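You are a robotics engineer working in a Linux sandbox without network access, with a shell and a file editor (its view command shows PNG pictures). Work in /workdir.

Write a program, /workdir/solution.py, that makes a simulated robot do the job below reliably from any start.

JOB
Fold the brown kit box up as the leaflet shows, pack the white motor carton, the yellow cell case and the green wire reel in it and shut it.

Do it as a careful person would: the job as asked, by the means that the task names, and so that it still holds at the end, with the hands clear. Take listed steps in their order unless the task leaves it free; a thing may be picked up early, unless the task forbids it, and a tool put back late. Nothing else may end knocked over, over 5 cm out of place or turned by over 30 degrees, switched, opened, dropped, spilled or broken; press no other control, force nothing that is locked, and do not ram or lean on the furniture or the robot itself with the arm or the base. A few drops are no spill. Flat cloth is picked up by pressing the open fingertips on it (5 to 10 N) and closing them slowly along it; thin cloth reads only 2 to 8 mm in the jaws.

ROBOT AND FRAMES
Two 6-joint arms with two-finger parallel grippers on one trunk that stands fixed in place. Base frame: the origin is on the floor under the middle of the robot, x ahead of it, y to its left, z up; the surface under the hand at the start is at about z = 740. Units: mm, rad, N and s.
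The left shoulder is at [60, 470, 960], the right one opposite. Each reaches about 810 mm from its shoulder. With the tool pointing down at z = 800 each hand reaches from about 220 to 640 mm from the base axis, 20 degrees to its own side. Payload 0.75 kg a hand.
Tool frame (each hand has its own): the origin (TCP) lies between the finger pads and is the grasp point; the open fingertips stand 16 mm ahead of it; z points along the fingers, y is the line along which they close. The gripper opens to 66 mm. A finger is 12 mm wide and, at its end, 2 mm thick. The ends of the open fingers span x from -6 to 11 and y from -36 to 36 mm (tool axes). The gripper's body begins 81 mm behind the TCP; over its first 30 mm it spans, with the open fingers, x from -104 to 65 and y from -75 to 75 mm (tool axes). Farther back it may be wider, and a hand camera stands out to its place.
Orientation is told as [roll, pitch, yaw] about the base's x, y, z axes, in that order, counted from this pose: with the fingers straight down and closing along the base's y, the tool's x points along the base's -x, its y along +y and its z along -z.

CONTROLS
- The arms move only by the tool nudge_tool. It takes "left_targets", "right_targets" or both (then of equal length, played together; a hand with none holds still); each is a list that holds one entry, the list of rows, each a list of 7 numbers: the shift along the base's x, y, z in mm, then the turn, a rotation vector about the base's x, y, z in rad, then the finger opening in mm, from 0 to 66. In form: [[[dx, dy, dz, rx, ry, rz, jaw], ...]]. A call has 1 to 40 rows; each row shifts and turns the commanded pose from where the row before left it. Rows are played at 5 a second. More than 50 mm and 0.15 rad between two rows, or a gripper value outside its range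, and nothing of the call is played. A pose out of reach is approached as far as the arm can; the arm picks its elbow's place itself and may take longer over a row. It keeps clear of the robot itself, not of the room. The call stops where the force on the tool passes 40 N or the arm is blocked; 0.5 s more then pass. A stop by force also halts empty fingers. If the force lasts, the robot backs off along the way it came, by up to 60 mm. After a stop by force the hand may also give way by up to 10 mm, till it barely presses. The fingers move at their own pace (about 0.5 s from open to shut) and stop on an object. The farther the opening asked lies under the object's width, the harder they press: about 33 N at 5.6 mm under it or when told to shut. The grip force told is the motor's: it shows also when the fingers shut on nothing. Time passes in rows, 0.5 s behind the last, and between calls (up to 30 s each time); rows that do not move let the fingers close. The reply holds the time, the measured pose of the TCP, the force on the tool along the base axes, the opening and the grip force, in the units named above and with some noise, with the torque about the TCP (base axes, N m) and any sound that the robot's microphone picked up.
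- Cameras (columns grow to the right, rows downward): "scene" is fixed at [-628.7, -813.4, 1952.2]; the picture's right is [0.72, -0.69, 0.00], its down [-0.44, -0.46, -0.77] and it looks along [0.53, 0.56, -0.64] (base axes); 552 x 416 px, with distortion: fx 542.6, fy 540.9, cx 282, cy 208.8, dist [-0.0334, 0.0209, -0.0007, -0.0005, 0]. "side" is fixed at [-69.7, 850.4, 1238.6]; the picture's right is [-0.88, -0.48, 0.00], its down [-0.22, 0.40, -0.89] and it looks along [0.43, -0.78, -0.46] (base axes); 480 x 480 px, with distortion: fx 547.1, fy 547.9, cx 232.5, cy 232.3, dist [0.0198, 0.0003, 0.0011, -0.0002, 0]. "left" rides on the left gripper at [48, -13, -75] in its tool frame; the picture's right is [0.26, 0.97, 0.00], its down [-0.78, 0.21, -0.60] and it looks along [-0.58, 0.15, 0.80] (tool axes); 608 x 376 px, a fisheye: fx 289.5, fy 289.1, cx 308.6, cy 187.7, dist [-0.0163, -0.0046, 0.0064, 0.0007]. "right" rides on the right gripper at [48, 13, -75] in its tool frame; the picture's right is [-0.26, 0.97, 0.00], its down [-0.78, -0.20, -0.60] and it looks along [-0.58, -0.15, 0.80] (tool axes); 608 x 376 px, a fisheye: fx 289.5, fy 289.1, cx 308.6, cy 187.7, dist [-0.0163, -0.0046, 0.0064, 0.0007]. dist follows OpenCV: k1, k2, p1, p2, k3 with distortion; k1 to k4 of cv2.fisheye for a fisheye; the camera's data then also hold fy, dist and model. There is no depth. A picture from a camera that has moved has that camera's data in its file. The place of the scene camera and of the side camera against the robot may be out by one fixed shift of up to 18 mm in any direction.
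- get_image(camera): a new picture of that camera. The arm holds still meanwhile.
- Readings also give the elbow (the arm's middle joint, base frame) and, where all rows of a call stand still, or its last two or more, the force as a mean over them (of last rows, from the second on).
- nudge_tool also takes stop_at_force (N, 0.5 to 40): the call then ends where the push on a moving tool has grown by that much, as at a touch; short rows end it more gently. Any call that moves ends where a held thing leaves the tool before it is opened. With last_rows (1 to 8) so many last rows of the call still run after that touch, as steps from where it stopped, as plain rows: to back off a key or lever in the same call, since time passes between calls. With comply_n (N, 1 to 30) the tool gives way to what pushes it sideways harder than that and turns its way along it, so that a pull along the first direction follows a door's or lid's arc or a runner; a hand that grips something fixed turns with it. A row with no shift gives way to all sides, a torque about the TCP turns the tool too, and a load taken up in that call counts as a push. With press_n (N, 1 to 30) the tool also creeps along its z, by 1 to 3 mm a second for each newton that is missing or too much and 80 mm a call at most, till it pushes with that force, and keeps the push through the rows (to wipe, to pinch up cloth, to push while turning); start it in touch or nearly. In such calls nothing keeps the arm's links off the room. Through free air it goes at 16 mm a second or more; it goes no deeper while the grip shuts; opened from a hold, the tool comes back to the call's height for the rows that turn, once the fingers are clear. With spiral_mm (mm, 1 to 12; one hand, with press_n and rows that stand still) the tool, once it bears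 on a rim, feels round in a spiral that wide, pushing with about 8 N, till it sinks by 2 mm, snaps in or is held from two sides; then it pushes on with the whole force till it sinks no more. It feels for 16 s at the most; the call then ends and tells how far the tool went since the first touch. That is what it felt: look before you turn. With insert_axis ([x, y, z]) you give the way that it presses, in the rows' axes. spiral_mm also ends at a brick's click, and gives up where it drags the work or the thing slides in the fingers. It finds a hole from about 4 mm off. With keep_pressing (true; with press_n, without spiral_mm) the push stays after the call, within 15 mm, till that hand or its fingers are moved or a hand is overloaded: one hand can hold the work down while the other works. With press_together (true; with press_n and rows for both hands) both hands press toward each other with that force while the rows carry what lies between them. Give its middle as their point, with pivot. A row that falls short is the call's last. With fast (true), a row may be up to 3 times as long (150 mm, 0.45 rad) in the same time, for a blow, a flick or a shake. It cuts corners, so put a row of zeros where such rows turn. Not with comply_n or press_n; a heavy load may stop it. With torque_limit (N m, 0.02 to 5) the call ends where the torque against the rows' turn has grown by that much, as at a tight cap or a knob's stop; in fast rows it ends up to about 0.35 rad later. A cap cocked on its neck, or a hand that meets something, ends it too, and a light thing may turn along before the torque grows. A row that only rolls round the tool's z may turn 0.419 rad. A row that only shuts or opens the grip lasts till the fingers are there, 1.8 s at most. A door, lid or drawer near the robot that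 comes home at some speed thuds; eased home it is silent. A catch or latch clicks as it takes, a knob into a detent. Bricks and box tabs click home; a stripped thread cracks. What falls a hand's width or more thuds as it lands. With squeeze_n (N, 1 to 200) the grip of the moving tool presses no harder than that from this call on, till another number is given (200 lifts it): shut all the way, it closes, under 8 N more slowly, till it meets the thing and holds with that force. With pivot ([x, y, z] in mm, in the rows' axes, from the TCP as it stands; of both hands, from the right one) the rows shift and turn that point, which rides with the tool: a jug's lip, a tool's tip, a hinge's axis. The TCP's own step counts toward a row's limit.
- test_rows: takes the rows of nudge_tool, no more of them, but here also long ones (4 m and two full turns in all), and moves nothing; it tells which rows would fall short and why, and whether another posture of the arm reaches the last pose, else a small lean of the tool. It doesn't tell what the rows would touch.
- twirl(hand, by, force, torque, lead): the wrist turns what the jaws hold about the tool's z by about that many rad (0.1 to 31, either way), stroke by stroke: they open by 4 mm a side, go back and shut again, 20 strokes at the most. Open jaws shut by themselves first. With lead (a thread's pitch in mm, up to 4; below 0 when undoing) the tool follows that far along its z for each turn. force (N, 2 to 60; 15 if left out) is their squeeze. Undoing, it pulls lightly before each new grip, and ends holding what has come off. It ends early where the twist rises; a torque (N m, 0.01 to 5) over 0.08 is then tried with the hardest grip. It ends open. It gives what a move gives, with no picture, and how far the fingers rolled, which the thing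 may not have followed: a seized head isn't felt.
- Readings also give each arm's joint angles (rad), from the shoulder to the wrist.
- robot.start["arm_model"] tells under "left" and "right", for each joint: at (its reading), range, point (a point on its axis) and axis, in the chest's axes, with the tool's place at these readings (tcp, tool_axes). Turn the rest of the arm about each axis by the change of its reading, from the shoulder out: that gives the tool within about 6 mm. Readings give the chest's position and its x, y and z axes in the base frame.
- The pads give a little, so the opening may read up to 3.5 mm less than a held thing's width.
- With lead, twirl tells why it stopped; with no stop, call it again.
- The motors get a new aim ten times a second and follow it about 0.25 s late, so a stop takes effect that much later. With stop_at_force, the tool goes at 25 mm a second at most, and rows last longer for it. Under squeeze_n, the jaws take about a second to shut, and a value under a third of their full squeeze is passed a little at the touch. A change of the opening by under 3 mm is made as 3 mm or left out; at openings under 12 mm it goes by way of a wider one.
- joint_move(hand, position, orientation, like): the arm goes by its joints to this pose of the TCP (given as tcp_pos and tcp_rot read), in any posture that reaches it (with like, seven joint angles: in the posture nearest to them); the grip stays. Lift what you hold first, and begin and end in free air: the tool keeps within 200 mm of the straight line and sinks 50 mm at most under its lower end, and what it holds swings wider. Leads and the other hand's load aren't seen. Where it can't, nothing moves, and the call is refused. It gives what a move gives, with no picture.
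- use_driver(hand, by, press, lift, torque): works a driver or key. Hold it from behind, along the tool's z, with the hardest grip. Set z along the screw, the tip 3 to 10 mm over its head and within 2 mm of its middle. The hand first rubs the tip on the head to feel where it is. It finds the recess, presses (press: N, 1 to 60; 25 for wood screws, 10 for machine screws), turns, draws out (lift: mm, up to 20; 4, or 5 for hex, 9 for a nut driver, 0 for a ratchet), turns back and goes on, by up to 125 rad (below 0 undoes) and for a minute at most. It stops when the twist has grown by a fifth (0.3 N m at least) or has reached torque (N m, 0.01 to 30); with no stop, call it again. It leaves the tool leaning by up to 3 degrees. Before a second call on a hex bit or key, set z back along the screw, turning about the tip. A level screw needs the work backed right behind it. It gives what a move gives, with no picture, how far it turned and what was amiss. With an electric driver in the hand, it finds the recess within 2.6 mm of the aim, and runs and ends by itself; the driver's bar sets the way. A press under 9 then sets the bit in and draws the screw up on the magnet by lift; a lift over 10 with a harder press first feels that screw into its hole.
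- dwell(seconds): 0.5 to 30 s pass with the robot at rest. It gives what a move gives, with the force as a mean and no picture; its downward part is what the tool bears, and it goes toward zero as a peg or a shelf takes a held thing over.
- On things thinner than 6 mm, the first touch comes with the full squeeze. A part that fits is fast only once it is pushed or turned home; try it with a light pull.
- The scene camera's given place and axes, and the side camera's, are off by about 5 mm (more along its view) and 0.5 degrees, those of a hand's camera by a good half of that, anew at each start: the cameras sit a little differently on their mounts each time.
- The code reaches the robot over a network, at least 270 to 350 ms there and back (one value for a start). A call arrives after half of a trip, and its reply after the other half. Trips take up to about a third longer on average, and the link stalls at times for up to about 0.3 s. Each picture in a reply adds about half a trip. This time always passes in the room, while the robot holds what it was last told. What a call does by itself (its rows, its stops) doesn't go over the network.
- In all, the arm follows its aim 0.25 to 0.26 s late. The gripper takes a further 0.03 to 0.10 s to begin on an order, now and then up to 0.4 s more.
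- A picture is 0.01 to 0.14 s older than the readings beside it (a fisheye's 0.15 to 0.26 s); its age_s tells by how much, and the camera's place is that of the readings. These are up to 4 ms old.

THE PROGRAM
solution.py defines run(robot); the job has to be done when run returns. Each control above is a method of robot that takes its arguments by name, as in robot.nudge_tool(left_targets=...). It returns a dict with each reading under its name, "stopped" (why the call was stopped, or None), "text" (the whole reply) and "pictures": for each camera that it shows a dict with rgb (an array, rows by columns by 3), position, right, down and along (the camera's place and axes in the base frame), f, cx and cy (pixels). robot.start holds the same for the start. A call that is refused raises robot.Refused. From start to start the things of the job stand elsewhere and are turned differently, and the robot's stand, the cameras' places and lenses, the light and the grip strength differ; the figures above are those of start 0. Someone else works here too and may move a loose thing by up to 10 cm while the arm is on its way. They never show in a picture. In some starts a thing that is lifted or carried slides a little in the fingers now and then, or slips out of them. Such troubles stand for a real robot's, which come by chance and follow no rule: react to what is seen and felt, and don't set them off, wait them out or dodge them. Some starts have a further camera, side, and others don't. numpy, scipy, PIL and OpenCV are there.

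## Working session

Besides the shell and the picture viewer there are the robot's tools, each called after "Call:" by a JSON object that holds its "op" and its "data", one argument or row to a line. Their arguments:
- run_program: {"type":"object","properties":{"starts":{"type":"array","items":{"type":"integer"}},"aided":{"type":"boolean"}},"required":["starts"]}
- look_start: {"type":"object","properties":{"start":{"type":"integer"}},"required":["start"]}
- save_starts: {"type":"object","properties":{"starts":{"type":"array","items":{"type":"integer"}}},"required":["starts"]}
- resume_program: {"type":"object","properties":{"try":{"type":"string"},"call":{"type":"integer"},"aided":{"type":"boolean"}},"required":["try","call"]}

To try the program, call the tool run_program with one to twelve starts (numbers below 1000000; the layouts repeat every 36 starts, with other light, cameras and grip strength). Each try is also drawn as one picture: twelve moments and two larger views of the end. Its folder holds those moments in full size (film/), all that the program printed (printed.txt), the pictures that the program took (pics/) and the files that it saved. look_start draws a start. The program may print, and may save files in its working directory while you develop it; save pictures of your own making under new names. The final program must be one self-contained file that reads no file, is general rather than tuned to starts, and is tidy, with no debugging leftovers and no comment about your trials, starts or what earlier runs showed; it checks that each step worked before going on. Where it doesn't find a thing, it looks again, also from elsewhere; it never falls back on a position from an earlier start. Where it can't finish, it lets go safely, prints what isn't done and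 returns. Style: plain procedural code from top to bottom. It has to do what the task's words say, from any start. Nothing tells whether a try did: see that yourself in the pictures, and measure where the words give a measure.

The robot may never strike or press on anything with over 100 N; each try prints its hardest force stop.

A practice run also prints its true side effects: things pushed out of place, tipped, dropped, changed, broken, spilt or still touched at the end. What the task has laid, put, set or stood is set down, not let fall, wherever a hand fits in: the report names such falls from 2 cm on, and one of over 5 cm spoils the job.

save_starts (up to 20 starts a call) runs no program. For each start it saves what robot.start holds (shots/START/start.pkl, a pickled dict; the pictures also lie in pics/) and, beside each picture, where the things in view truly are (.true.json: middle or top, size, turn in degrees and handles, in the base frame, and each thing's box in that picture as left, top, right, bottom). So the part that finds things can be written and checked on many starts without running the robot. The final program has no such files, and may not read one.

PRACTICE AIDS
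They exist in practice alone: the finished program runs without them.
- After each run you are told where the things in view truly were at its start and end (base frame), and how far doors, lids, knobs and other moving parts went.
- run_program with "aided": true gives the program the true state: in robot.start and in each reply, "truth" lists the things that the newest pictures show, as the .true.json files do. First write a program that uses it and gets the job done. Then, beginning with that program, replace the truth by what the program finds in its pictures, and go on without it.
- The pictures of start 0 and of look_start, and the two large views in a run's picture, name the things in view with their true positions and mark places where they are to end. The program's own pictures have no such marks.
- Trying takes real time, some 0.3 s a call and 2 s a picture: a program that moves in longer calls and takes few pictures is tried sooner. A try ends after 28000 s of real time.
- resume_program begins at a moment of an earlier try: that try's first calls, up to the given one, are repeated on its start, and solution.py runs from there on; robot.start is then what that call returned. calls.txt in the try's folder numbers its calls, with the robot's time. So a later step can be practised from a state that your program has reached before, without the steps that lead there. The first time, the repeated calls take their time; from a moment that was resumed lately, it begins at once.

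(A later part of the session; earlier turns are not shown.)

```bash
cd /workdir; cat src/p5_look.py src/p8_run.py
```

```text
# ---------------------------------------------------------------- looking

def both_pictures(spots, toward, tilt, distance):
    travel({hand: watching(hand, spots[hand], toward * SIDE[hand], tilt, distance) for hand in SIDE})
    return [take_picture(hand) for hand in SIDE]


def survey():
    """Finds the flat blank on the table, roughly, looking again from elsewhere if need be."""
    views = []
    for x, y, tilt in ((370, 170, 0), (430, 120, 10), (360, 260, -6)):
        views += map(filtered, both_pictures({hand: (x, y * SIDE[hand]) for hand in SIDE}, 0, tilt, 390))
        for guess in blank_guesses(views):
            fits = [blank_in_view(view, guess) for view in views[-2:]]
            box, _, found, _ = max(fits, key=lambda fit: fit[2] / (fit[3] + 20))
            if any(fit[2] > 0.84 * fit[3] + 5 for fit in fits):
                BOX.clear()
                BOX.update(dict.fromkeys(list(PANELS)[1:], 0.0), x=box['x'], y=box['y'], yaw=box['yaw'])
                return views
    raise Trouble('the flat box was not found')


def fingertip_pixels(view, calibration):
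    """Where the outer corners of the open fingertips show, if the camera sits on its mount as the calibration says."""
    place, axes = nominal_mount(view['hand'])
    on_mount = {**view, 'eye': place + calibration[6:9], 'axes': rotation(calibration[9:]) @ axes}
    return project(on_mount, np.array([[7.3, 34.1, 16.1], [7.3, -34.1, 16.1]]))


def fingertips_seen(view):
    """The same corners in the part of the picture that has always been dark."""
    dark, usual = np.argwhere(ARM[view['hand']]['brightest'] < -0.9)[:, ::-1], fingertip_pixels(view, np.zeros(12))
    corners = []
    for corner, opposite in (usual, usual[::-1]):
        near = dark[np.linalg.norm(dark - corner, axis=1) < 45]
        out = near @ unit(unit(opposite - corner) - [0, 0.8])
        corners.append(near[out > out.max() - 1].mean(0))
    return np.array(corners)


def apparent_pose(view, calibration, place):
    """The pose in which a view, placed as it is, shows the blank, if this calibration and place are the true ones."""
    eye, axes = camera_pose(view['hand'], view['q'], calibration)
    error = view['axes'] @ axes.T
    middle = view['eye'] + error @ (np.r_[place[:2], TABLE + 1.5] - eye) - [0, 0, TABLE + 1.5]
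    return np.r_[middle, Rotation.from_matrix(error @ turn('z', place[2])).as_euler('XYZ', degrees=True)]


def solve_calibration(views):
    """Fits both arms' joint offsets, their cameras' mounts and the blank's place; tells how well each view agrees."""
    sightings = []
    for view in views:
        box, information, found, count = blank_in_view(filtered(view), BOX)
        if found > 0.82 * count + 5:
            spread = np.linalg.inv(information + np.eye(6) * 1e-4) * 2 + np.diag([0.5, 0.5, 0.5, 0.1, 0.1, 0.1]) ** 2
            pose = np.array([box[name] for name in ('x', 'y', 'z', 'roll', 'pitch', 'yaw')])
            sightings.append((view, pose, np.linalg.inv(np.linalg.cholesky(spread))))
    usual = np.tile([0.03] * 3 + [0.05] * 3 + [2.5] * 3 + [0.005] * 3, 2)
    fingers = {view['hand']: (view, fingertips_seen(view)) for view in views[:2]}

    def misfits(numbers):
        arms = dict(zip(SIDE, (numbers[:24] * usual).reshape(2, 12)))
        errors = [apparent_pose(view, arms[view['hand']], numbers[24:]) - pose for view, pose, _ in sightings]
        tips = [(fingertip_pixels(view, arms[hand]) - seen).ravel() / 0.2 for hand, (view, seen) in fingers.items()]
        return np.concatenate([numbers[:24], *tips] + [weigh @ np.r_[error[:5], wrapped(error[5])]
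                                                       for error, (_, _, weigh) in zip(errors, sightings)])

    result = least_squares(misfits, np.r_[np.zeros(24), BOX['x'], BOX['y'], BOX['yaw']], loss='soft_l1', f_scale=2)
    BOX.update(zip(('x', 'y', 'yaw'), result.x[24:]))
    for hand, calibration in zip(SIDE, (result.x[:24] * usual).reshape(2, 12)):
        ARM[hand]['calibration'] = calibration
    for view in views:
        view['eye'], view['axes'] = camera_pose(view['hand'], view['q'], ARM[view['hand']]['calibration'])
    return [(view['hand'], np.sqrt(np.mean(error ** 2)))
            for (view, _, _), error in zip(sightings, result.fun[32:].reshape(-1, 6))]


def calibrate():
    """Looks at the flat blank in many postures to learn where the fingertips truly are. Returns the views."""
    postures = ((0, -22, 0, 250), (-45, 0, 0, 300), (-90, 32, 0, 270), (-100, 0, 0, 220), (-90, 25, -90, 250),
                (0, 15, 0, 210), (-90, 25, 90, 250), (50, -15, 0, 260), (100, 0, 0, 230), (70, 25, 0, 260))
    for _ in range(3):
        views = survey()
        if abs(wrapped(BOX['yaw'])) < 90:
            take_over(-LINK['mirror'])
            views = survey()
        ends = {'left': world([0, -20, 0]), 'right': world([0, 190, 0])}
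        for hand, s in SIDE.items():
            travel({OTHER[hand]: watching(OTHER[hand], (420, -400 * s), 0, 10, 330)})
            views.append(take_picture(OTHER[hand]))
            spot = np.clip(ends[hand][0], 370, 470), s * np.clip(s * ends[hand][1], 40, 220)
            for toward, tilt, roll, distance in postures:
                pose = watching(hand, spot, toward * s, tilt, distance, roll * s)
                if comfortable(hand, *pose[:2]) and pose[0][0] > 285:
                    travel({hand: pose})
                    views.append(take_picture(hand))
        solve_calibration(views)
        agreeing = [hand for hand, misfit in solve_calibration(views) if misfit < 2.5]
        if min(agreeing.count(hand) for hand in SIDE) >= 6:
            LINK['seen'] = dict(BOX)
            return views
    raise Trouble('the cameras could not be calibrated on the flat box')


def post(hand, toward=90):
    """Where a hand waits, out of the other's way and with the box in view."""
    return watching(hand, (410, 10 + 140 * SIDE[hand]), -toward * SIDE[hand], 18, 400)


def poses_between(start, goal, step=6):
    """The box's places along a slide to the goal."""
    shift = {'x': goal['x'] - start['x'], 'y': goal['y'] - start['y'], 'yaw': wrapped(goal['yaw'] - start['yaw'])}
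    count = int((np.hypot(shift['x'], shift['y']) + 2 * abs(shift['yaw'])) / step) + 1
    return [{key: start[key] + k * shift[key] for key in shift} for k in np.linspace(0, 1, count + 1)[1:]]


def match_score(views, box, name):
    """How well the edges of a panel and of those that hang on it show.

    Flat edges count less, as shadows look like them; so does a closed front wall, which the bare ears resemble.
    A flap near the angle that it was bent to has a head start, since the table's edge may pass for its edge.
    """
    family, score = [name], 12 * (name not in ('front', 'back') and abs(box[name] - BOX[name]) < 12)
    for other, panel in PANELS.items():
        family += [other] * (panel[0] in family)
    own = np.isin(MARK_PANEL, [list(PANELS).index(member) for member in family])
    for view in views:
        search = edge_search(view, box, 1.5)
        matches = search['match'].max(1).clip(0, 1.4 - 0.4 * search['flat']) - 0.55
        score += matches @ (own[search['keep']] * np.minimum(search['facing'] / 0.25, 1) ** 2)
    return score * (0.4 if name == 'front' and box[name] > 80 else 1)


def likely_folds(views, box, name):
    """How a crease may stand; the front wall's three creases go together, as do back wall, lid and wings."""
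    if name == 'front':
        names = 'front', 'top', 'inner'
        keys = [(0, 0, 0), (0, 1, 15), (15, 15, 40), (44, 52, 58), (52, 38, 78), (90, 86, 94)]
    elif name == 'back':
        names = 'back', 'lid', 'wing+', 'wing-'
        sprung = {(min(box['wing+'], most), min(box['wing-'], most)) for most in (25, 180)}
        keys = [(*key, *wings) for key in ((0, 0), (18, 8), (37, 17), (45, 28), (48, 40), (65, 42))
                for wings in sprung] + [(90, lid, 88, 88) for lid in (56, 71, 80, 90)]
    else:
        return [{**box, name: angle} for angle in np.arange(-48.0 if 'ear' in name else 0.0, 97, 3)]
    guesses = [{**box, **dict(zip(names, key))} for key in keys]
    if name == 'back':      # a lid that stands elsewhere than thought draws the whole box aside
        guesses = [fit_box(views, guess, {'x': 10, 'y': 10}, (14, 7))[0] for guess in guesses]
    return [fit_box(views, guess, dict.fromkeys(names, 4), (10, 6, 3))[0] for guess in guesses]


def locate(views):
    """The box where it should be, else on its way there, else anywhere near; and the share of its edges that show."""
    steps = sorted(np.mgrid[-100:101:50, -100:101:50, -22:23:22].reshape(3, -1).T, key=np.linalg.norm)
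    around = [{key: BOX[key] + change for key, change in zip(('x', 'y', 'yaw'), step)} for step in steps]
    best = BOX, 0
    for place in around[:1] + poses_between(BOX, LINK['seen'], 30) + around[1:]:
        box, _, found, count = fit_box(views, {**BOX, **place}, {'x': 20, 'y': 20, 'yaw': 6}, (24, 12, 6, 3))
        best = max(best, (box, found / (count + 10)), key=lambda fit: fit[1])
        if best[1] > 0.83:
            break
    return best


def look(*changed):
    """Sees the box from both sides and updates its place and its creases; the named creases may stand anyhow."""
    for headings in ((45, 90) if changed else (90,), (20, 60, 90)):
        views = []
        for toward in headings:
            travel({hand: post(hand, toward) for hand in SIDE})
            views += [filtered(take_picture(hand)) for hand in SIDE]
        box = locate(views)[0]
        for name in changed:
            box = max(likely_folds(views, box, name), key=lambda guess: match_score(views, guess, name))
        creases = [name for name in list(PANELS)[1:] if abs(box[name] - BOX[name]) > 0 or name in changed]
        spread = {'x': 10, 'y': 10, 'yaw': 3, **{name: 2 for name in creases if abs(box[name]) > 20}}
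        box, _, found, count = fit_box(views, box, spread, (6, 3))
        if found > 0.75 * count:
            LINK['seen'] = dict(box)
            BOX.update(box)
            return
    raise Trouble('the box is not to be seen')


def glance(hand):
    """Corrects the box's place from where this hand stands."""
    box, _, found, count = fit_box([filtered(take_picture(hand))], BOX, {'x': 6, 'y': 6, 'yaw': 1}, (16, 8, 4, 3))
    if found < 0.7 * count:
        raise Trouble('the box is not where it was')
    BOX.update(box)


# ---------------------------------------------------------------- the job

def let_go():
    """Puts back what a hand carries, opens the fingers a little and lifts both hands clear."""
    for hand in SIDE:
        load, ARM[hand]['load'] = ARM[hand]['load'], None
        try:
            if load:
                travel({hand: (*load, 0)}, TABLE + 74)
            if aim(hand)[0][2] < TABLE + 220:
                lift(hand, 70, min(66, gap(hand) + 12))
        except Trouble as why:
            print(f'letting go with the {real(hand)} hand: {why}')


def work(what, done, step, changed=(), tries=3):
    """Does a step, with a fresh look after each go, until the pictures show that it has worked."""
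    for attempt in range(tries):
        if done():
            return
        try:
            step(attempt)
        except Trouble as why:
            print(f'{what}: {why}')
            let_go()
        look(*changed)
    if not done():
        raise Trouble(f'{what} did not work')


def bring_to(place, within=10):
    """Slides the box to a place, where it lies within the hands' reach and clear of the robot's stand."""
    try:
        work('sliding the box into place', lambda: lies_at(place, within),
             lambda _: (slide_tray if BOX['back'] > 28 else drag_blank)(place), tries=6)
    except Trouble:
        if not lies_at(place, 16):
            raise


def fold(place, what, done, step, changed, tries=4):
    """Like work, with the box brought to the place before each go."""
    work(what, done, lambda attempt: bring_to(place, 7 if attempt else 10) or step(attempt), changed, tries)


def fold_flap(place, name, angle, least):
    """Folds a flap so that it stays near the angle, and goes on till it is seen to stand over the least."""
    def step(attempt):
        if attempt and name[-1] == '+' and BOX[name] < 20:  # the table's edge may have been in a finger's way
            bring_to({**place, 'x': place['x'] + 20 * (BOX['x'] < place['x'] + 10)}, 8)
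        else:
            bring_to(place, 7 if attempt else 10)
        bend_flap(name, overbend(angle + 3 * (BOX[name] > 0.8 * least)), attempt)

    ears = [ear for ear in PANELS if PANELS[ear][0] == name]
    work(f'folding the {name} panel', lambda: BOX[name] > least, step, [name] + ears, 12)


def fold_tray():
    """Side walls up, ears in, and the front wall rolled over its ears and locked."""
    for name in ('side+', 'side-'):
        fold_flap(WORK, name, 89, 84)
    for name in ('front ear+', 'front ear-', 'back ear+', 'back ear-'):
        fold(FRONT_WORK, f'folding the {name} panel', lambda: BOX[name] > 78,
             lambda attempt: fold_ear(name, 155 + 4 * attempt), [name])
    fold(FRONT_WORK, 'rolling the front wall', lambda: BOX['front'] > 80 and BOX['top'] + BOX['inner'] > 165,
         lambda _: roll_front(), ['front'], 6)


def fold_lid():
    """Raises the lid, folds its wings and flap in and turns the tray round for packing."""
    def wing(name, grip):
        fold(LID_WORK, f'folding the {name} panel', lambda: BOX[name] > 66,
             lambda attempt: fold_wing(name, grip, 130 + 2 * attempt), ['back', name])

    fold(WORK, 'raising the lid', lambda: BOX['back'] > 28, lambda _: raise_lid(), ['back'])
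    wing('wing+', (135, 32))
    fold(LID_WORK, 'folding the flap', lambda: BOX['flap'] > 84, lambda _: fold_lid_flap(), ['back', 'flap'])
    wing('wing-', (96, 64))     # the hand has to pass below the folded flap
    bring_to(TRAY)


def shut():
    """Lowers the lid with its wings inside, tucks the flap in and presses it shut."""
    def step(attempt):
        LINK['pressed'] = False
        if BOX['back'] > 80 and BOX['lid'] > 80:
            LINK['pressed'] = press_shut()
        elif BOX['back'] > 80 and BOX['lid'] > 60:
            tuck_flap()
        elif BOX['back'] > 80:
            BOX.update(back=48, lid=40)
        else:
            bring_to({**TRAY, 'x': TRAY['x'] + 8 * min(attempt, 2)}, 7)   # the stand may have been in a hand's way
            lower_lid()

    def is_shut():
        """The lid lay low under the finger, it has stayed down, and it hides every item."""
        return LINK['pressed'] and BOX['back'] > 80 and BOX['lid'] >= 86 and len(unpacked()) == len(ITEMS)

    work('shutting the lid', is_shut, step, ['back'], 9)
    travel({'left': post('left')})


def run(robot):
    LINK.update(robot=robot, reply=robot.start, heard='', pressed=False)
    take_over(1)
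    try:
        clear_the_way(calibrate())
        fold_tray()
        fold_lid()
        pack()
        shut()
        print('The box is folded, packed and shut.')
    except Trouble as why:
        let_go()
        print(f'Not done: {why}.')
```

```bash
cd /workdir; cat src/p7_pack.py
```

```text
# ---------------------------------------------------------------- the items

def spot_item(views, name):
    """Notes where an item lies, if one of the views shows it clearly."""
    place, score = max((find_item(view, name) for view in views), key=lambda found: found[1])
    if score > 1.5:
        ITEM[name] = place
    return score > 1.5


def search_item(name):
    """Looks over the table for an item from one place after another."""
    places = (380, 380, 0, 0), (520, 380, 0, 18), (420, 400, 50, 10), (420, 200, 0, 5), (560, 250, -30, 25)
    for x, y, toward, tilt in places:
        if spot_item(both_pictures({hand: (x, y * SIDE[hand]) for hand in SIDE}, toward, tilt, 360), name):
            return
    raise Trouble(f'the {name} was not found')


def grasp_plan(name, hand, place, goal, headings):
    """The hand's axes at an item and at its goal, with the least lean and twist that the arm takes at both."""
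    towards = range(-180, 180, 15) if name == 'wire reel' else (place[2], place[2] + 180)
    for skew in ((0,), (-20, 20), (-40, 40)):
        plans = []
        for tilt, aside, toward, roll, final in product(range(0, 41, 8), skew, towards, (0, 180), headings):
            ends = ((np.r_[place[:2], TABLE + 9], lean(toward + aside, tilt, roll + aside)),
                    (goal, lean(final + aside, tilt, roll + aside)))
            if all(comfortable(hand, tip + [0, 0, rise], axes) for tip, axes in ends for rise in (0, 80)):
                twists = [inverse(hand, tip - axes @ TIP, axes)[5] for tip, axes in ends]
                plans.append((tilt + 5 * np.abs(twists).sum(), len(plans), ends[0][1], ends[1][1]))
        if plans:
            return min(plans)[2:]
    raise Trouble(f'the {name} is out of reach')


def carry(name, goal, headings):
    """Looks at an item from close by, takes it across its width and sets it down with the fingertips at the goal."""
    width = ITEMS[name][1]
    hand = 'left' if ITEM[name][1] > 0 else 'right'
    for _ in range(5):
        here, (grip, final) = np.r_[ITEM[name][:2], TABLE + 9], grasp_plan(name, hand, ITEM[name], goal, headings)
        travel({hand: (*eased(hand, here - 105 * grip[:, 2], grip), 66), OTHER[hand]: post(OTHER[hand])})
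        place, score = find_item(take_picture(hand), name, here[:2], 140)
        if score < 1.3:
            search_item(name)
            continue
        ITEM[name] = place
        if np.linalg.norm(place[:2] - here[:2]) < 15:
            break
    else:
        raise Trouble(f'the {name} was not seen from close by')
    here, (grip, final) = np.r_[ITEM[name][:2], TABLE + 9], grasp_plan(name, hand, ITEM[name], goal, headings)
    travel({hand: (here + [0, 0, 50], grip, 66)}, TABLE + 59)
    follow({hand: [(here + [0, 0, z], grip, 66) for z in (35, 20, 8, 0, 0)] + [(here, grip, 0)] * 6}, squeeze_n=25)

    def check_hold():
        if not width - 8 < gap(hand) < width + 4:
            ARM[hand]['load'] = None
            raise Trouble(f'the {name} is not in the fingers')

    check_hold()
    ARM[hand]['load'] = here, grip
    follow({hand: [(here + [0, 0, z], grip, 0) for z in (3, 8, 14, 14)]})
    check_hold()
    travel({hand: (goal + [0, 0, 62], final, 0)}, TABLE + 74)
    check_hold()
    follow({hand: [(goal + [0, 0, z], final, 0) for z in (45, 25, 10, 3, 0)] + [(goal, final, 0, (0, 0, -3))] * 2})
    ARM[hand]['load'] = None
    follow({hand: [(goal + [0, 0, z], final, min(66, width + 9)) for z in (0, 0, 0, 12, 35, 60, 90)]}, squeeze_n=200)
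    ITEM[name] = np.r_[goal[:2], np.degrees(np.arctan2(final[1, 1], final[0, 1])) + 90]


def in_the_way(place):
    """Whether an item here would meet the blank on its way to the work place, or a hand that folds it there."""
    def near(box, margin, front_margin):
        x, y, _ = local(np.r_[place[:2], TABLE], box)
        return np.hypot(max(abs(x) - 136, 0), max(y - 354, -196 - front_margin - y, 0)) < 43 + margin

    return near(WORK, 30, 25) or any(near(box, 8, 0) for box in poses_between(BOX, WORK, 20) + [BOX, FRONT_WORK])


def free_spot(name, views):
    """The nearest place out of the way where the pictures show bare table."""
    def bare(spot):
        disc = table_points(spot[0] + np.arange(-56, 57, 8), spot[1] + np.arange(-56, 57, 8))
        disc = disc[np.linalg.norm(disc[..., :2] - spot, axis=-1) < 60]
        own = np.linalg.norm(disc[:, :2] - ITEM[name][:2], axis=1) < 70
        brown = np.max([sample(mask, project(view, disc)) for view, mask in zip(views, masks)], 0)
        return (own | (brown > 0.5)).all()

    side, masks = np.sign(ITEM[name][1]), [filtered(view)['brown'] for view in views]
    spots = [np.array([x, side * y], float) for x in range(300, 601, 15) for y in range(340, 561, 15)]
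    for spot in sorted(spots, key=lambda spot: np.linalg.norm(spot - ITEM[name][:2])):
        apart = min(np.linalg.norm(spot - ITEM[other][:2]) for other in ITEMS if other != name)
        if apart > 105 and not any(in_the_way(spot + [0, dy]) for dy in (-12, 12)) and bare(spot):
            return spot
    raise Trouble(f'there is no free place for the {name}')


def clear_the_way(views):
    """Finds the items and sets those aside that lie where the blank is to be folded."""
    for name in ITEMS:
        if not spot_item(views, name):
            search_item(name)
    for name in ITEMS:
        work(f'moving the {name} aside', lambda: not in_the_way(ITEM[name]),
             lambda attempt: carry(name, np.r_[free_spot(name, views), TABLE + 9], (-30, 0, 30)))


def unpacked():
    """The items that do not lie flat on the box's bottom, clear of its walls."""
    travel({'left': watching('left', world([0, 35, 0]), 0, -9, 340)})
    view, loose = take_picture('left'), []
    for name, (length, width, _) in ITEMS.items():
        place, score = find_item(view, name, world([0, 0, 0])[:2], 110, TABLE + 3)
        if score > 1.3:
            ITEM[name] = place
        c, s = np.abs(heading(place[2] - BOX['yaw']))
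        size = np.array([width, width] if name == 'wire reel' else [length * c + width * s, length * s + width * c])
        if score <= 1.5 or (np.abs(local(np.r_[place[:2], TABLE])[:2] - [0, 7]) + size / 2 > 80).any():
            loose.append(name)
    return loose


def pack():
    """Sets the items side by side in the tray, looking into it after each."""
    boxes = sorted(list(ITEMS)[1:], key=lambda name: -ITEM[name][1])
    slots = dict(zip(['wire reel'] + boxes, ((0, 52, 12), (32, -21, 12), (-31, -21, 12))))
    loose = list(ITEMS)
    for _ in range(8):
        try:
            bring_to(TRAY)
            carry(loose[0], world(slots[loose[0]]), (BOX['yaw'] - 90,))
        except Trouble as why:
            print(f'packing the {loose[0]}: {why}')
            let_go()
        look()
        loose = unpacked()
        if not loose:
            return travel({'left': post('left')})
    raise Trouble('not in the box: ' + ', '.join(loose))


# ---------------------------------------------------------------- shutting

def lower_lid():
    """Each hand forks a wing: the rear fingertip carries the lid over while the front one folds the wing in."""
    def fork(hand, back, lid, along, outside, x, toward, tilt, roll, squeeze=0):
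        """The rear fingertip so far along the lid, outside it and to the side; the hand leans in from that side."""
        s = SIDE[hand]
        axes = turn('x', max(back + lid, 117) - 125) @ lean(90 + s * toward, tilt, s * roll)
        rear = on_lid(back, lid, along, outside) + [s * x, 0, 0]
        return pose(rear + 30 * s * axes[:, 1], axes, 60, (-s * squeeze, 0, 0))

    def both(keys, steps):
        follow({hand: [fork(hand, *key) for key in between(keys, steps)] for hand in SIDE}, squeeze_n=200)

    back, lid = BOX['back'] - 2, min(BOX['lid'] - 2, 30)
    start = back, lid, 135, 13, 120, 82, 63, -94
    if BOX['lid'] < 33:
        rise = [(back, lid, 135, 13, 70, 82, 63, -94), (58, 22, 125, 13, 70, 94, 49, -88),
                (75, 25, 108, 6, 68, 108, 41, -86), (86, 26, 94, 3, 64, 108, 41, -72)]
        over = [(90, 27, 90), (90, 56, 90)]
    else:   # a lid that has sprung open again leans further, so its wings have to go in sooner
        rise, over = [(back, 38, 120, 13, 70, 94, 49, -88)], [(55, 44, 90), (65, 42, 93), (90, 40, 93), (90, 56, 90)]
    for hand in SIDE:
        travel({hand: fork(hand, *start)}, 900)
    both([start, *rise, (*over[0], 3, 58, 108, 41, -68)], 4)
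    both([(*over[0], 3, x, 108, 41, -68, squeeze) for x, squeeze in ((58, 0), (46, 1), (34, 3))], 4)
    both([(*key, 3, 34, 108, 41, -68, 3) for key in over], 12)
    BOX.update(back=90, lid=71)
    both([(90, 56, 90, 3, 34, 108, 41, -68), (90, 56, 90, 3, 50, 108, 41, -66),
          (90, 63, 102, 3, 54, 108, 41, -52), (90, 72, 115, 3, 54, 108, 41, -42),
          (90, 72, 115, 12, 62, 108, 41, -42), (90, 72, 115, 55, 85, 108, 41, -42)], 4)


def tuck_flap():
    """With one fingertip on the lid, the other pad steers the flap in behind the front wall; then it presses shut."""
    def at(lid, outside=0, clear=0, force=0):
        """The jaws open as the lid levels out, lest they pinch its end and hold it up."""
        _, y, z = on_lid(90, lid, 173)
        jaw = 52 + 4 * (lid > 71) + 10 * (lid > 80)
        z += 4.8 + clear - (jaw - 1.5 - outside) / np.tan(np.radians(lid))
        return pose([42, y + jaw / 2 - 1.5 - outside, z], lean(180, 42), jaw, (0, 0, -force))

    lid = min(BOX['lid'], 73)
    travel({'left': at(lid, 22, 35)}, 900)
    follow({'left': [at(lid, *key) for key in between([(22, 35), (20, 3), (5, 3), (-2, 2)], 3)]
            + [at(angle, -2, 0, 2) for angle in np.r_[lid:73:2, 73:81, 80]]
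            + [at(angle, outside, 0, 3) for angle, outside in ((81, 7), (82, 8), (84, 8), (86, 8), (88, 8), (90, 8))]
            + [at(90, 8, 0, force) for force in (5, 7, 7, 7)]})
    BOX['lid'] = 89
    follow({'left': [at(90, outside, clear) for outside, clear in ((8, 0), (8, 8), (12, 25), (20, 50), (20, 70))]})


def press_shut():
    """Presses the lid and then the front wall's top down; tells whether both lay as high as on a shut box."""
    def at(z, share=0):
        return world([40, y, z]), axes, 0, (0, 0, -force * share)

    axes, heights = eased('left', world([40, -86, 35]), turned(lean(180, 25, -90)))[1], []
    for y, force in ((-62, 9), (-86, 24)):
        travel({'left': at(80)}, TABLE + 85)
        follow({'left': [at(70), at(62), at(56), at(54, 0.3), at(53, 0.6), at(53, 0.8)] + [at(53, 1)] * 3},
               squeeze_n=200)
        heights.append(fingertips('left')[2])
        follow({'left': [at(53, 0.5), at(54), at(62), at(80)]})
    return heights[0] < 58 and heights[1] > 46
```

```bash
cd /workdir/dev; cat dry.py; echo ------; cat dry2.py; echo -----; cat ws.py; echo ----; cat /tmp/a.py; echo ----; cat /tmp/b.py; echo; cat ed.py
```

```text
"""kinematic dry run of the folding and packing steps with a perfect look: python dev/dry.py [dx dy dyaw]"""
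import sys,os; sys.path.insert(0,'/workdir/dev')
import numpy as np, off, cam, mock, coll
F=off.load(); os.makedirs('/tmp/mock',exist_ok=True); os.chdir('/tmp/mock')
d=[float(a) for a in sys.argv[1:4]] or [0,0,0]; s=int(sys.argv[4]) if len(sys.argv)>4 else 14
st=cam.start(s); T=cam.truth(s); m=mock.Mock(st,[]); import traceback,builtins
def pr(*a): f=[x for x in traceback.extract_stack() if x.filename.endswith('final.py') and x.name not in('follow','travel','lift')]; builtins.print(f[-1].name,f[-1].lineno,*a[2:])
mock.print=pr
F.LINK.update(robot=m,reply=st,heard='',pressed=False); F.take_over(1)
def gap(h):
    n=[x.name for x in traceback.extract_stack()]
    if 'start_flap' in n: return 55
    if 'check_hold' in n: return sys._getframe(1).f_locals['width']
    return 3 if {'fold_ear','pinch_wing'}&set(n) else 9
F.gap=gap; F.has_eased_off=lambda:False
from scipy.spatial import cKDTree
CELLS=np.argwhere(F.PANEL_MAP[::4,::4]<255)*4; CP=F.PANEL_MAP[CELLS[:,0],CELLS[:,1]]; CX=np.c_[CELLS[:,::-1]-400.,np.zeros(len(CELLS))]; fol0=F.follow
def follow(paths,**k):
    n=max(len(p) for p in paths.values()); P={h:(paths[h]+paths[h][-1:]*n)[:n] if h in paths else [(*F.aim(h),F.ARM[h]['jaw'])]*n for h in F.SIDE}
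    A,O=F.placed(F.BOX); tree=cKDTree(np.einsum('nij,nj->ni',A[CP],CX)+O[CP]); w=(99,); b=(99,); low=(99,); q2=0
    for i in range(n):
        C={h:coll.parts(h,P[h][i][0]-P[h][i][1]@F.TIP,P[h][i][1],P[h][i][2]) for h in F.SIDE}; w=min(w,coll.handgap(C['left'],C['right']))
        for h in paths:
            for part,v in C[h].items():
                if part[0]!='f': dd,j=tree.query(v); b=min(b,(dd.min(),h,part,list(F.PANELS)[CP[j[dd.argmin()]]])); low=min(low,(v[:,2].min()-740,h,part))
    out=[t%v for t,v,lim in (('aim hands %.0f %s %s',w,20),('box %.0f %s %s %s',b,10),('low %.0f %s %s',low,12)) if v[0]<lim] 
    if out: pr(0,0,out)
    return fol0(paths,**k)
F.follow=follow; st['left_gripper_force']=st['right_gripper_force']=10; m.start.update(st)
F.filtered=lambda v:v; F.take_picture=lambda h:None; F.fit_box=lambda v,b,*a:(b,0,100,100); look0=F.look
def look(*c):
    if F.BOX['front']>40: F.BOX.update(front=90,top=90,inner=90)
    if any(F.lies_at(p,1) for p in (F.WORK,F.FRONT_WORK,F.LID_WORK,F.TRAY)):
        for k,v in zip(('x','y','yaw'),d): F.BOX[k]+=v
    F.travel({h:F.post(h) for h in F.SIDE})
F.look=look; F.find_item=lambda v,n,*a:(F.ITEM[n],2*(F.BOX['back']<80))
b=T['brown kit box']; F.BOX.update(dict.fromkeys(list(F.PANELS)[1:],0.),x=b['centre'][0],y=b['centre'][1],yaw=b['yaw'])
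for n,k in {'wire reel':'green wire reel','motor carton':'white motor carton','cell case':'yellow cell case'}.items(): F.ITEM[n]=np.r_[T[k]['centre'][:2],T[k]['yaw']]
F.LINK['seen']=dict(F.BOX); F.look(); (F.BOX.update(F.WORK,**{k:90 for k in F.BOX if k.startswith(("side","front","top","inner","back ear"))}) if os.environ.get("L") else F.fold_tray()); F.fold_lid(); os.environ.get("L") and sys.exit(); F.pack(); F.shut(); print('ok',m.n,'calls',round(m.t))
------
"""margins of the commanded poses (platform, reach, joint limits) over real calibrations and box offsets: python dry2.py [n] [steps]"""
import sys,glob,pickle,traceback,itertools; sys.path.insert(0,'/workdir/dev')
import numpy as np, off, cam, coll
from scipy.spatial import ConvexHull, cKDTree
F=off.load(); st=cam.start(14); rng=np.random.default_rng(1); N=int(sys.argv[1]); steps=sys.argv[2:] or ['fold_tray','fold_lid','pack','shut']
try: CAL=pickle.load(open('/workdir/cache/cals.pkl','rb'))
except Exception:
    CAL=[{h:[x for x in pickle.load(open(f,'rb')) if x['kind']=='mark'][-1]['st']['ARM'][h]['calibration'] for h in F.SIDE} for f in sorted(glob.glob('/workdir/runs/09[459]_start*/rec.pkl'))]; pickle.dump(CAL,open('/workdir/cache/cals.pkl','wb'))
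PTS={(h,j):np.concatenate(list(coll.parts(h,np.zeros(3),np.eye(3),j).values()))[::2] for h in F.SIDE for j in range(0,67,6)}
W={}; DS=[]
def where():
    f=[x for x in traceback.extract_stack() if x.filename.endswith('final.py') and x.name not in('follow','travel','lift','work','<lambda>','<listcomp>','<genexpr>','both')]
    a=[x.f_locals.get('name','') for x,_ in traceback.walk_stack(sys._getframe()) if x.f_code.co_name in('bend_flap','fold_ear','carry','fold_wing')]
    return (f[-1].name if f else 'post')+' '+(a[0] if a else '')
def note(k,w,v): W.setdefault((w,k),{}); W[w,k][RUN]=min(W[w,k].get(RUN,999),v)
class R:
    class Refused(Exception): pass
    def rep(s): return {**st,'text':'','stopped':None,'left_gripper_force':10,'right_gripper_force':10,**{h+'_joint angles':list(np.insert(F.ARM[h]['q'],2,0)) for h in F.SIDE}}
    def test_rows(s,**k): return {'text':''}
    def dwell(s,**k): return s.rep()
    def nudge_tool(s,**k): return s.rep()
row0=F.command_row
def row(h,*a):
    try: r=row0(h,*a)
    except F.Trouble: 
        q=F.inverse(h,a[0]-a[1]@F.TIP,a[1],F.ARM[h]['q']); m=q is not None and np.r_[q-F.ARM[h]['calibration'][:6]-F.JOINT_LOW,F.JOINT_HIGH-q+F.ARM[h]['calibration'][:6]]
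        note('ik',CUR+' '+h[0]+(' far' if q is None else ' '+'-+'[m.argmin()//6]+str(m.argmin()%6)),-1); return [0]*7
    p,A=F.ARM[h]['command']; v=PTS[h,int(r[6]/6+.5)*6]@A.T+p; w=CUR+' '+h[0]
    note('platform',w,(np.hypot(np.maximum(v[:,0]-178,0),np.maximum(v[:,2]-830,0))+np.minimum(0,np.maximum(v[:,0]-178,v[:,2]-830))).min())
    note('reach',w,606-np.linalg.norm(p-199.7*A[:,2]-F.shoulder(h))); q=F.inverse(h,p,A,F.ARM[h]['q'])
    if q is not None: m=np.r_[q-F.JOINT_LOW,F.JOINT_HIGH-q]; note('limit',w+' '+'-+'[m.argmin()//6]+str(m.argmin()%6),100*m.min())
    return r
F.command_row=row; fol0=F.follow
def follow(*a,**k):
    global CUR; CUR=where(); fol0(*a,**k)
F.follow=follow
def gap(h):
    n=[x.name for x in traceback.extract_stack()]
    return 55 if 'start_flap' in n else sys._getframe(1).f_locals['width'] if 'check_hold' in n else 3 if {'fold_ear','pinch_wing'}&set(n) else 9
F.has_eased_off=lambda:False; F.filtered=lambda v:v; F.gap=gap; F.take_picture=lambda h:None; F.fit_box=lambda v,b,*a:(b,0,100,100); F.find_item=lambda v,n,*a:(F.ITEM[n],2*(F.BOX['back']<80))
def look(*c):
    if F.BOX['front']>40: F.BOX.update(front=90,top=90,inner=90)
    F.travel({h:F.post(h) for h in F.SIDE})
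F.look=look; bring0=F.bring_to
def bring(place,within=10):
    bring0(place,within); F.BOX.update({k:place[k]+s*m for k,s,m in zip(('x','y','yaw'),D,(within-.1,within-.1,within/3.65))})
F.bring_to=bring
for RUN in range(N):
    F.LINK.update(robot=R(),reply=st,heard='',pressed=False); F.take_over(1); D=rng.choice([-1,1,-1,1,0],3); DS.append(D)
    for h in F.SIDE: F.ARM[h]['calibration']=CAL[RUN%len(CAL)][h]
    F.BOX.update(dict.fromkeys(list(F.PANELS)[1:],0.),**F.WORK); F.ITEM.update({'wire reel':np.array([400,400,0.]),'motor carton':np.array([500,400,30.]),'cell case':np.array([400,-400,0.])}); F.LINK['seen']=dict(F.BOX)
    if steps[0]!='fold_tray': F.BOX.update({k:90 for k in F.BOX if k.startswith(('side','front','top','inner','back ear'))})
    if steps[0] in('pack','shut'): F.BOX.update(F.TRAY,back=38,lid=16,flap=97,**{'wing+':75,'wing-':75})
    if steps[0]=='drag':
        b=cam.truth(RUN%36)['brown kit box']; m=abs(F.wrapped(b['yaw']))<90; F.BOX.update(x=b['centre'][0]+(RUN>35)*rng.uniform(-60,60),y=b['centre'][1]*(-1 if m else 1)+(RUN>35)*rng.uniform(-70,70),yaw=180-b['yaw'] if m else b['yaw']); F.drag=lambda:F.drag_blank(F.WORK)
    look()
    try:
        for s in steps: getattr(F,s)()
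    except F.Trouble as e: print(RUN,e)
for (w,k),v in W.items():
    ds=np.array([DS[i] for i in v]); v=np.array(list(v.values())); lim={'platform':10,'reach':2,'limit':0,'ik':0}[k]
    if v.min()<lim: print(f'{w:28s}{k:9s} min {v.min():.0f} under {lim}: {(v<lim).sum()}/{N}  under 0: {(v<0).sum()}',ds[v<lim].mean(0).round(1))
-----
"""search: pinch a wing of the raised lid and turn it"""
import sys; sys.path.insert(0,'/workdir/dev')
import numpy as np, off, coll
from scipy.spatial import cKDTree
F=off.load(); turn,lean=F.turn,F.lean
def wp(s,back,lid,th,sig,roll,y0=125,r=18):
    raised=turn('x',back+lid); fold=raised@turn('y',-s*th)
    tip=F.on_lid(back,lid,y0)+[s*82,0,0]+fold@[s*r,0,0]
    return F.world(tip),F.turned(fold@lean(-90-s*sig,90,roll))
def marg(h,tip,ax):
    q=F.inverse(h,tip-ax@F.TIP,ax)
    if q is None: return -9,q
    return min(1.15-q[1],q[2]-0.5,2.6-q[2],(2.6-abs(q[3]))/2,q[4]-0.25,2.1-q[4],2.95-abs(q[5])),q
if __name__=='__main__':
  for pl in [F.WORK,dict(x=430,y=40,yaw=150),dict(x=440,y=30,yaw=120),F.TRAY]:
    F.BOX.update(pl); print(pl)
    for s in(1,-1):
      for h in F.SIDE:
        for roll in(90,-90):
          for sig in(15,25,35,45,55,65,75):
            out=[]
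            for back,lid in((39,17),(55,20),(68,22)):
                ok=[marg(h,*wp(s,back,lid,th,sig,roll))[0]>0 for th in range(0,151,10)]
                out.append(''.join('#' if o else '.' for o in ok))
            if max(o.count('#') for o in out)>=11: print('  wing',s,h,roll,sig,*out)
CELLS=np.argwhere(F.PANEL_MAP[::3,::3]<255)*3; CP=F.PANEL_MAP[CELLS[:,0],CELLS[:,1]]; CX=np.c_[CELLS[:,::-1]-400.,np.zeros(len(CELLS))]; NM=list(F.PANELS)
def clear(h,tip,ax,jaw,box,skip=()):
    A,O=F.placed(box); keep=~np.isin(CP,[NM.index(s) for s in skip]); P=(np.einsum('nij,nj->ni',A[CP],CX)+O[CP])[keep]; tree=cKDTree(P); best=(99,)
    for part,v in coll.parts(h,tip-ax@F.TIP,ax,jaw).items():
        d,j=tree.query(v); best=min(best,(d.min()-1.5,part,NM[CP[keep][j[d.argmin()]]]),(v[:,2].min()-740,part,'table'))
    return best
TR={k:90 for k in NM if k.startswith(('side','front','top','inner','back ear'))}
----
import sys; sys.path.insert(0,'/workdir/dev')
from ws import *
import itertools
def sc(h,poses):
    Q=[F.inverse(h,p[0]-p[1]@F.TIP,p[1]) for p in poses]
    far=max(np.linalg.norm(p[0]-p[1]@(F.TIP+[0,0,199.7])-F.shoulder(h)) for p in poses)
    if any(q is None for q in Q): return -9,far
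    Q=np.array(Q)
    return min((1.19-Q[:,1]).min()*2,(2.7-Q[:,2]).min(),(2.9-np.abs(Q[:,3])).min(),Q[:,4].min()-0.1,(2.16-Q[:,4]).min(),(3.02-np.abs(Q[:,5])).min()),far
def plat(h,poses,jaw=66):
    v=np.concatenate([v for p in poses for v in coll.parts(h,p[0]-p[1]@F.TIP,p[1],jaw).values()])
    return (np.hypot(np.maximum(v[:,0]-178,0),np.maximum(v[:,2]-800,0))+np.minimum(0,np.maximum(v[:,0]-178,v[:,2]-800))).min()
for yaw in(135,143,150):
  for x,y in itertools.product((410,440,470),(-90,-60,-30)):
    F.BOX.update(x=x,y=y,yaw=yaw); out=[]
    for s in(1,-1):
        P=[wp(s,39,15,th,70,-90*s,64,r) for th,r in [(t,18) for t in range(0,141,20)]+[(0,64),(40,60),(76,56)]]
        out.append('%5.2f %3.0f'%sc('right',P)+' p%3.0f'%plat('right',P[:2]+P[8:9]))
    for sig in(70,85):
      P=[wp(1,39,15,0,sig,90,137,r) for r in(-16,64)]; out.append('%5.2f %3.0f'%sc('left',P)+' p%3.0f'%plat('left',P))
    P=[wp(-1,39,15,0,10,90,y0,-87) for y0 in(140,235)]; out.append('%5.2f %3.0f'%sc('right',P))
    P=[wp(-1,39,15,0,10,-90,y0,-87) for y0 in(140,235)]; out.append('%5.2f %3.0f'%sc('right',P))
    print(yaw,x,y,' | '.join(out))
----
exec(open('/tmp/a.py').read().split('for yaw in')[0].replace('800','830'))
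def sc(h,poses):
    Q=[F.inverse(h,p[0]-p[1]@F.TIP,p[1]) for p in poses]
    if any(q is None for q in Q): return -9,'far'
    Q=np.array(Q)
    return min(((1.19-Q[:,1]).min()*2,'q2'),(Q[:,2].min()-0.3,'q3'),((2.9-np.abs(Q[:,3])).min(),'q4'),(Q[:,4].min()-0.1,'sg'),((2.16-Q[:,4]).min(),'q5'),((3.02-np.abs(Q[:,5])).min(),'q6'))
T=[(t,18) for t in range(0,131,10)]+[(0,64),(40,60),(76,56)]
for yaw in(110,120,130):
  for x,y in itertools.product((420,450),(-40,0,40)):
    F.BOX.update(x=x,y=y,yaw=yaw); out=[]
    b=max((sc(h,[wp(1,37,15,th,sig,roll,130,r) for th,r in T]),h,sig,roll) for h in F.SIDE for sig in(20,30,40) for roll in(90,-90))
    out.append('%5.2f %s'%b[0]+' %s %d %3d'%(b[1][0],b[2],b[3])+' p%3.0f'%plat(b[1],[wp(1,35,14,0,b[2],b[3],130,r) for r in(18,64)]))
    P=[wp(-1,37,15,th,67,90,88,r) for th,r in T]; out.append('%5.2f %s'%sc('right',P)+' p%3.0f'%plat('right',P[:2]+P[-3:-2]))
    b=max((sc('right',[wp(-1,bk,15,0,sig,roll,137,r) for r in(-16,64) for bk in(35,47)]),sig,roll) for sig in(70,80,90) for roll in(90,-90))
    out.append('%5.2f %s'%b[0]+' %d %3d'%b[1:]+' p%3.0f'%plat('right',[wp(-1,35,14,0,b[1],b[2],137,r) for r in(-16,64)]))
    b=max((sc('left',[wp(1,47,15,0,sl,roll,y0,-90) for y0 in(140,235)]),sl,roll) for sl in(10,20) for roll in(90,-90))
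    out.append('%5.2f %s'%b[0]+' %d %3d'%b[1:])
    print(yaw,x,y,' | '.join(out))

import glob
def sub(old,new,count=1):
    hits=[f for f in sorted(glob.glob('/workdir/src/p*.py')) if old in open(f).read()]
    assert len(hits)==1,(len(hits),old[:70]); s=open(hits[0]).read(); assert count==0 or s.count(old)==count,(s.count(old),old[:70]); open(hits[0],'w').write(s.replace(old,new))
def func(name,new):
    import re
    for f in sorted(glob.glob('/workdir/src/p*.py')):
        s=open(f).read(); m=re.search(r'^def '+name+r'\(.*?(?=^\S|\Z)',s[:],re.S|re.M)
        if m:
            a=s.index('def '+name+'(') if s.startswith('def '+name+'(') else s.index('\ndef '+name+'(')+1; r=re.search(r'\n(?=\S)',s[a:]); b=a+r.end() if r else len(s)
            tail='\n\n\n' if r else '\n\n'
            open(f,'w').write(s[:a]+(new.strip('\n')+tail if new.strip() else '')+s[b:]); return
    raise KeyError(name)
```

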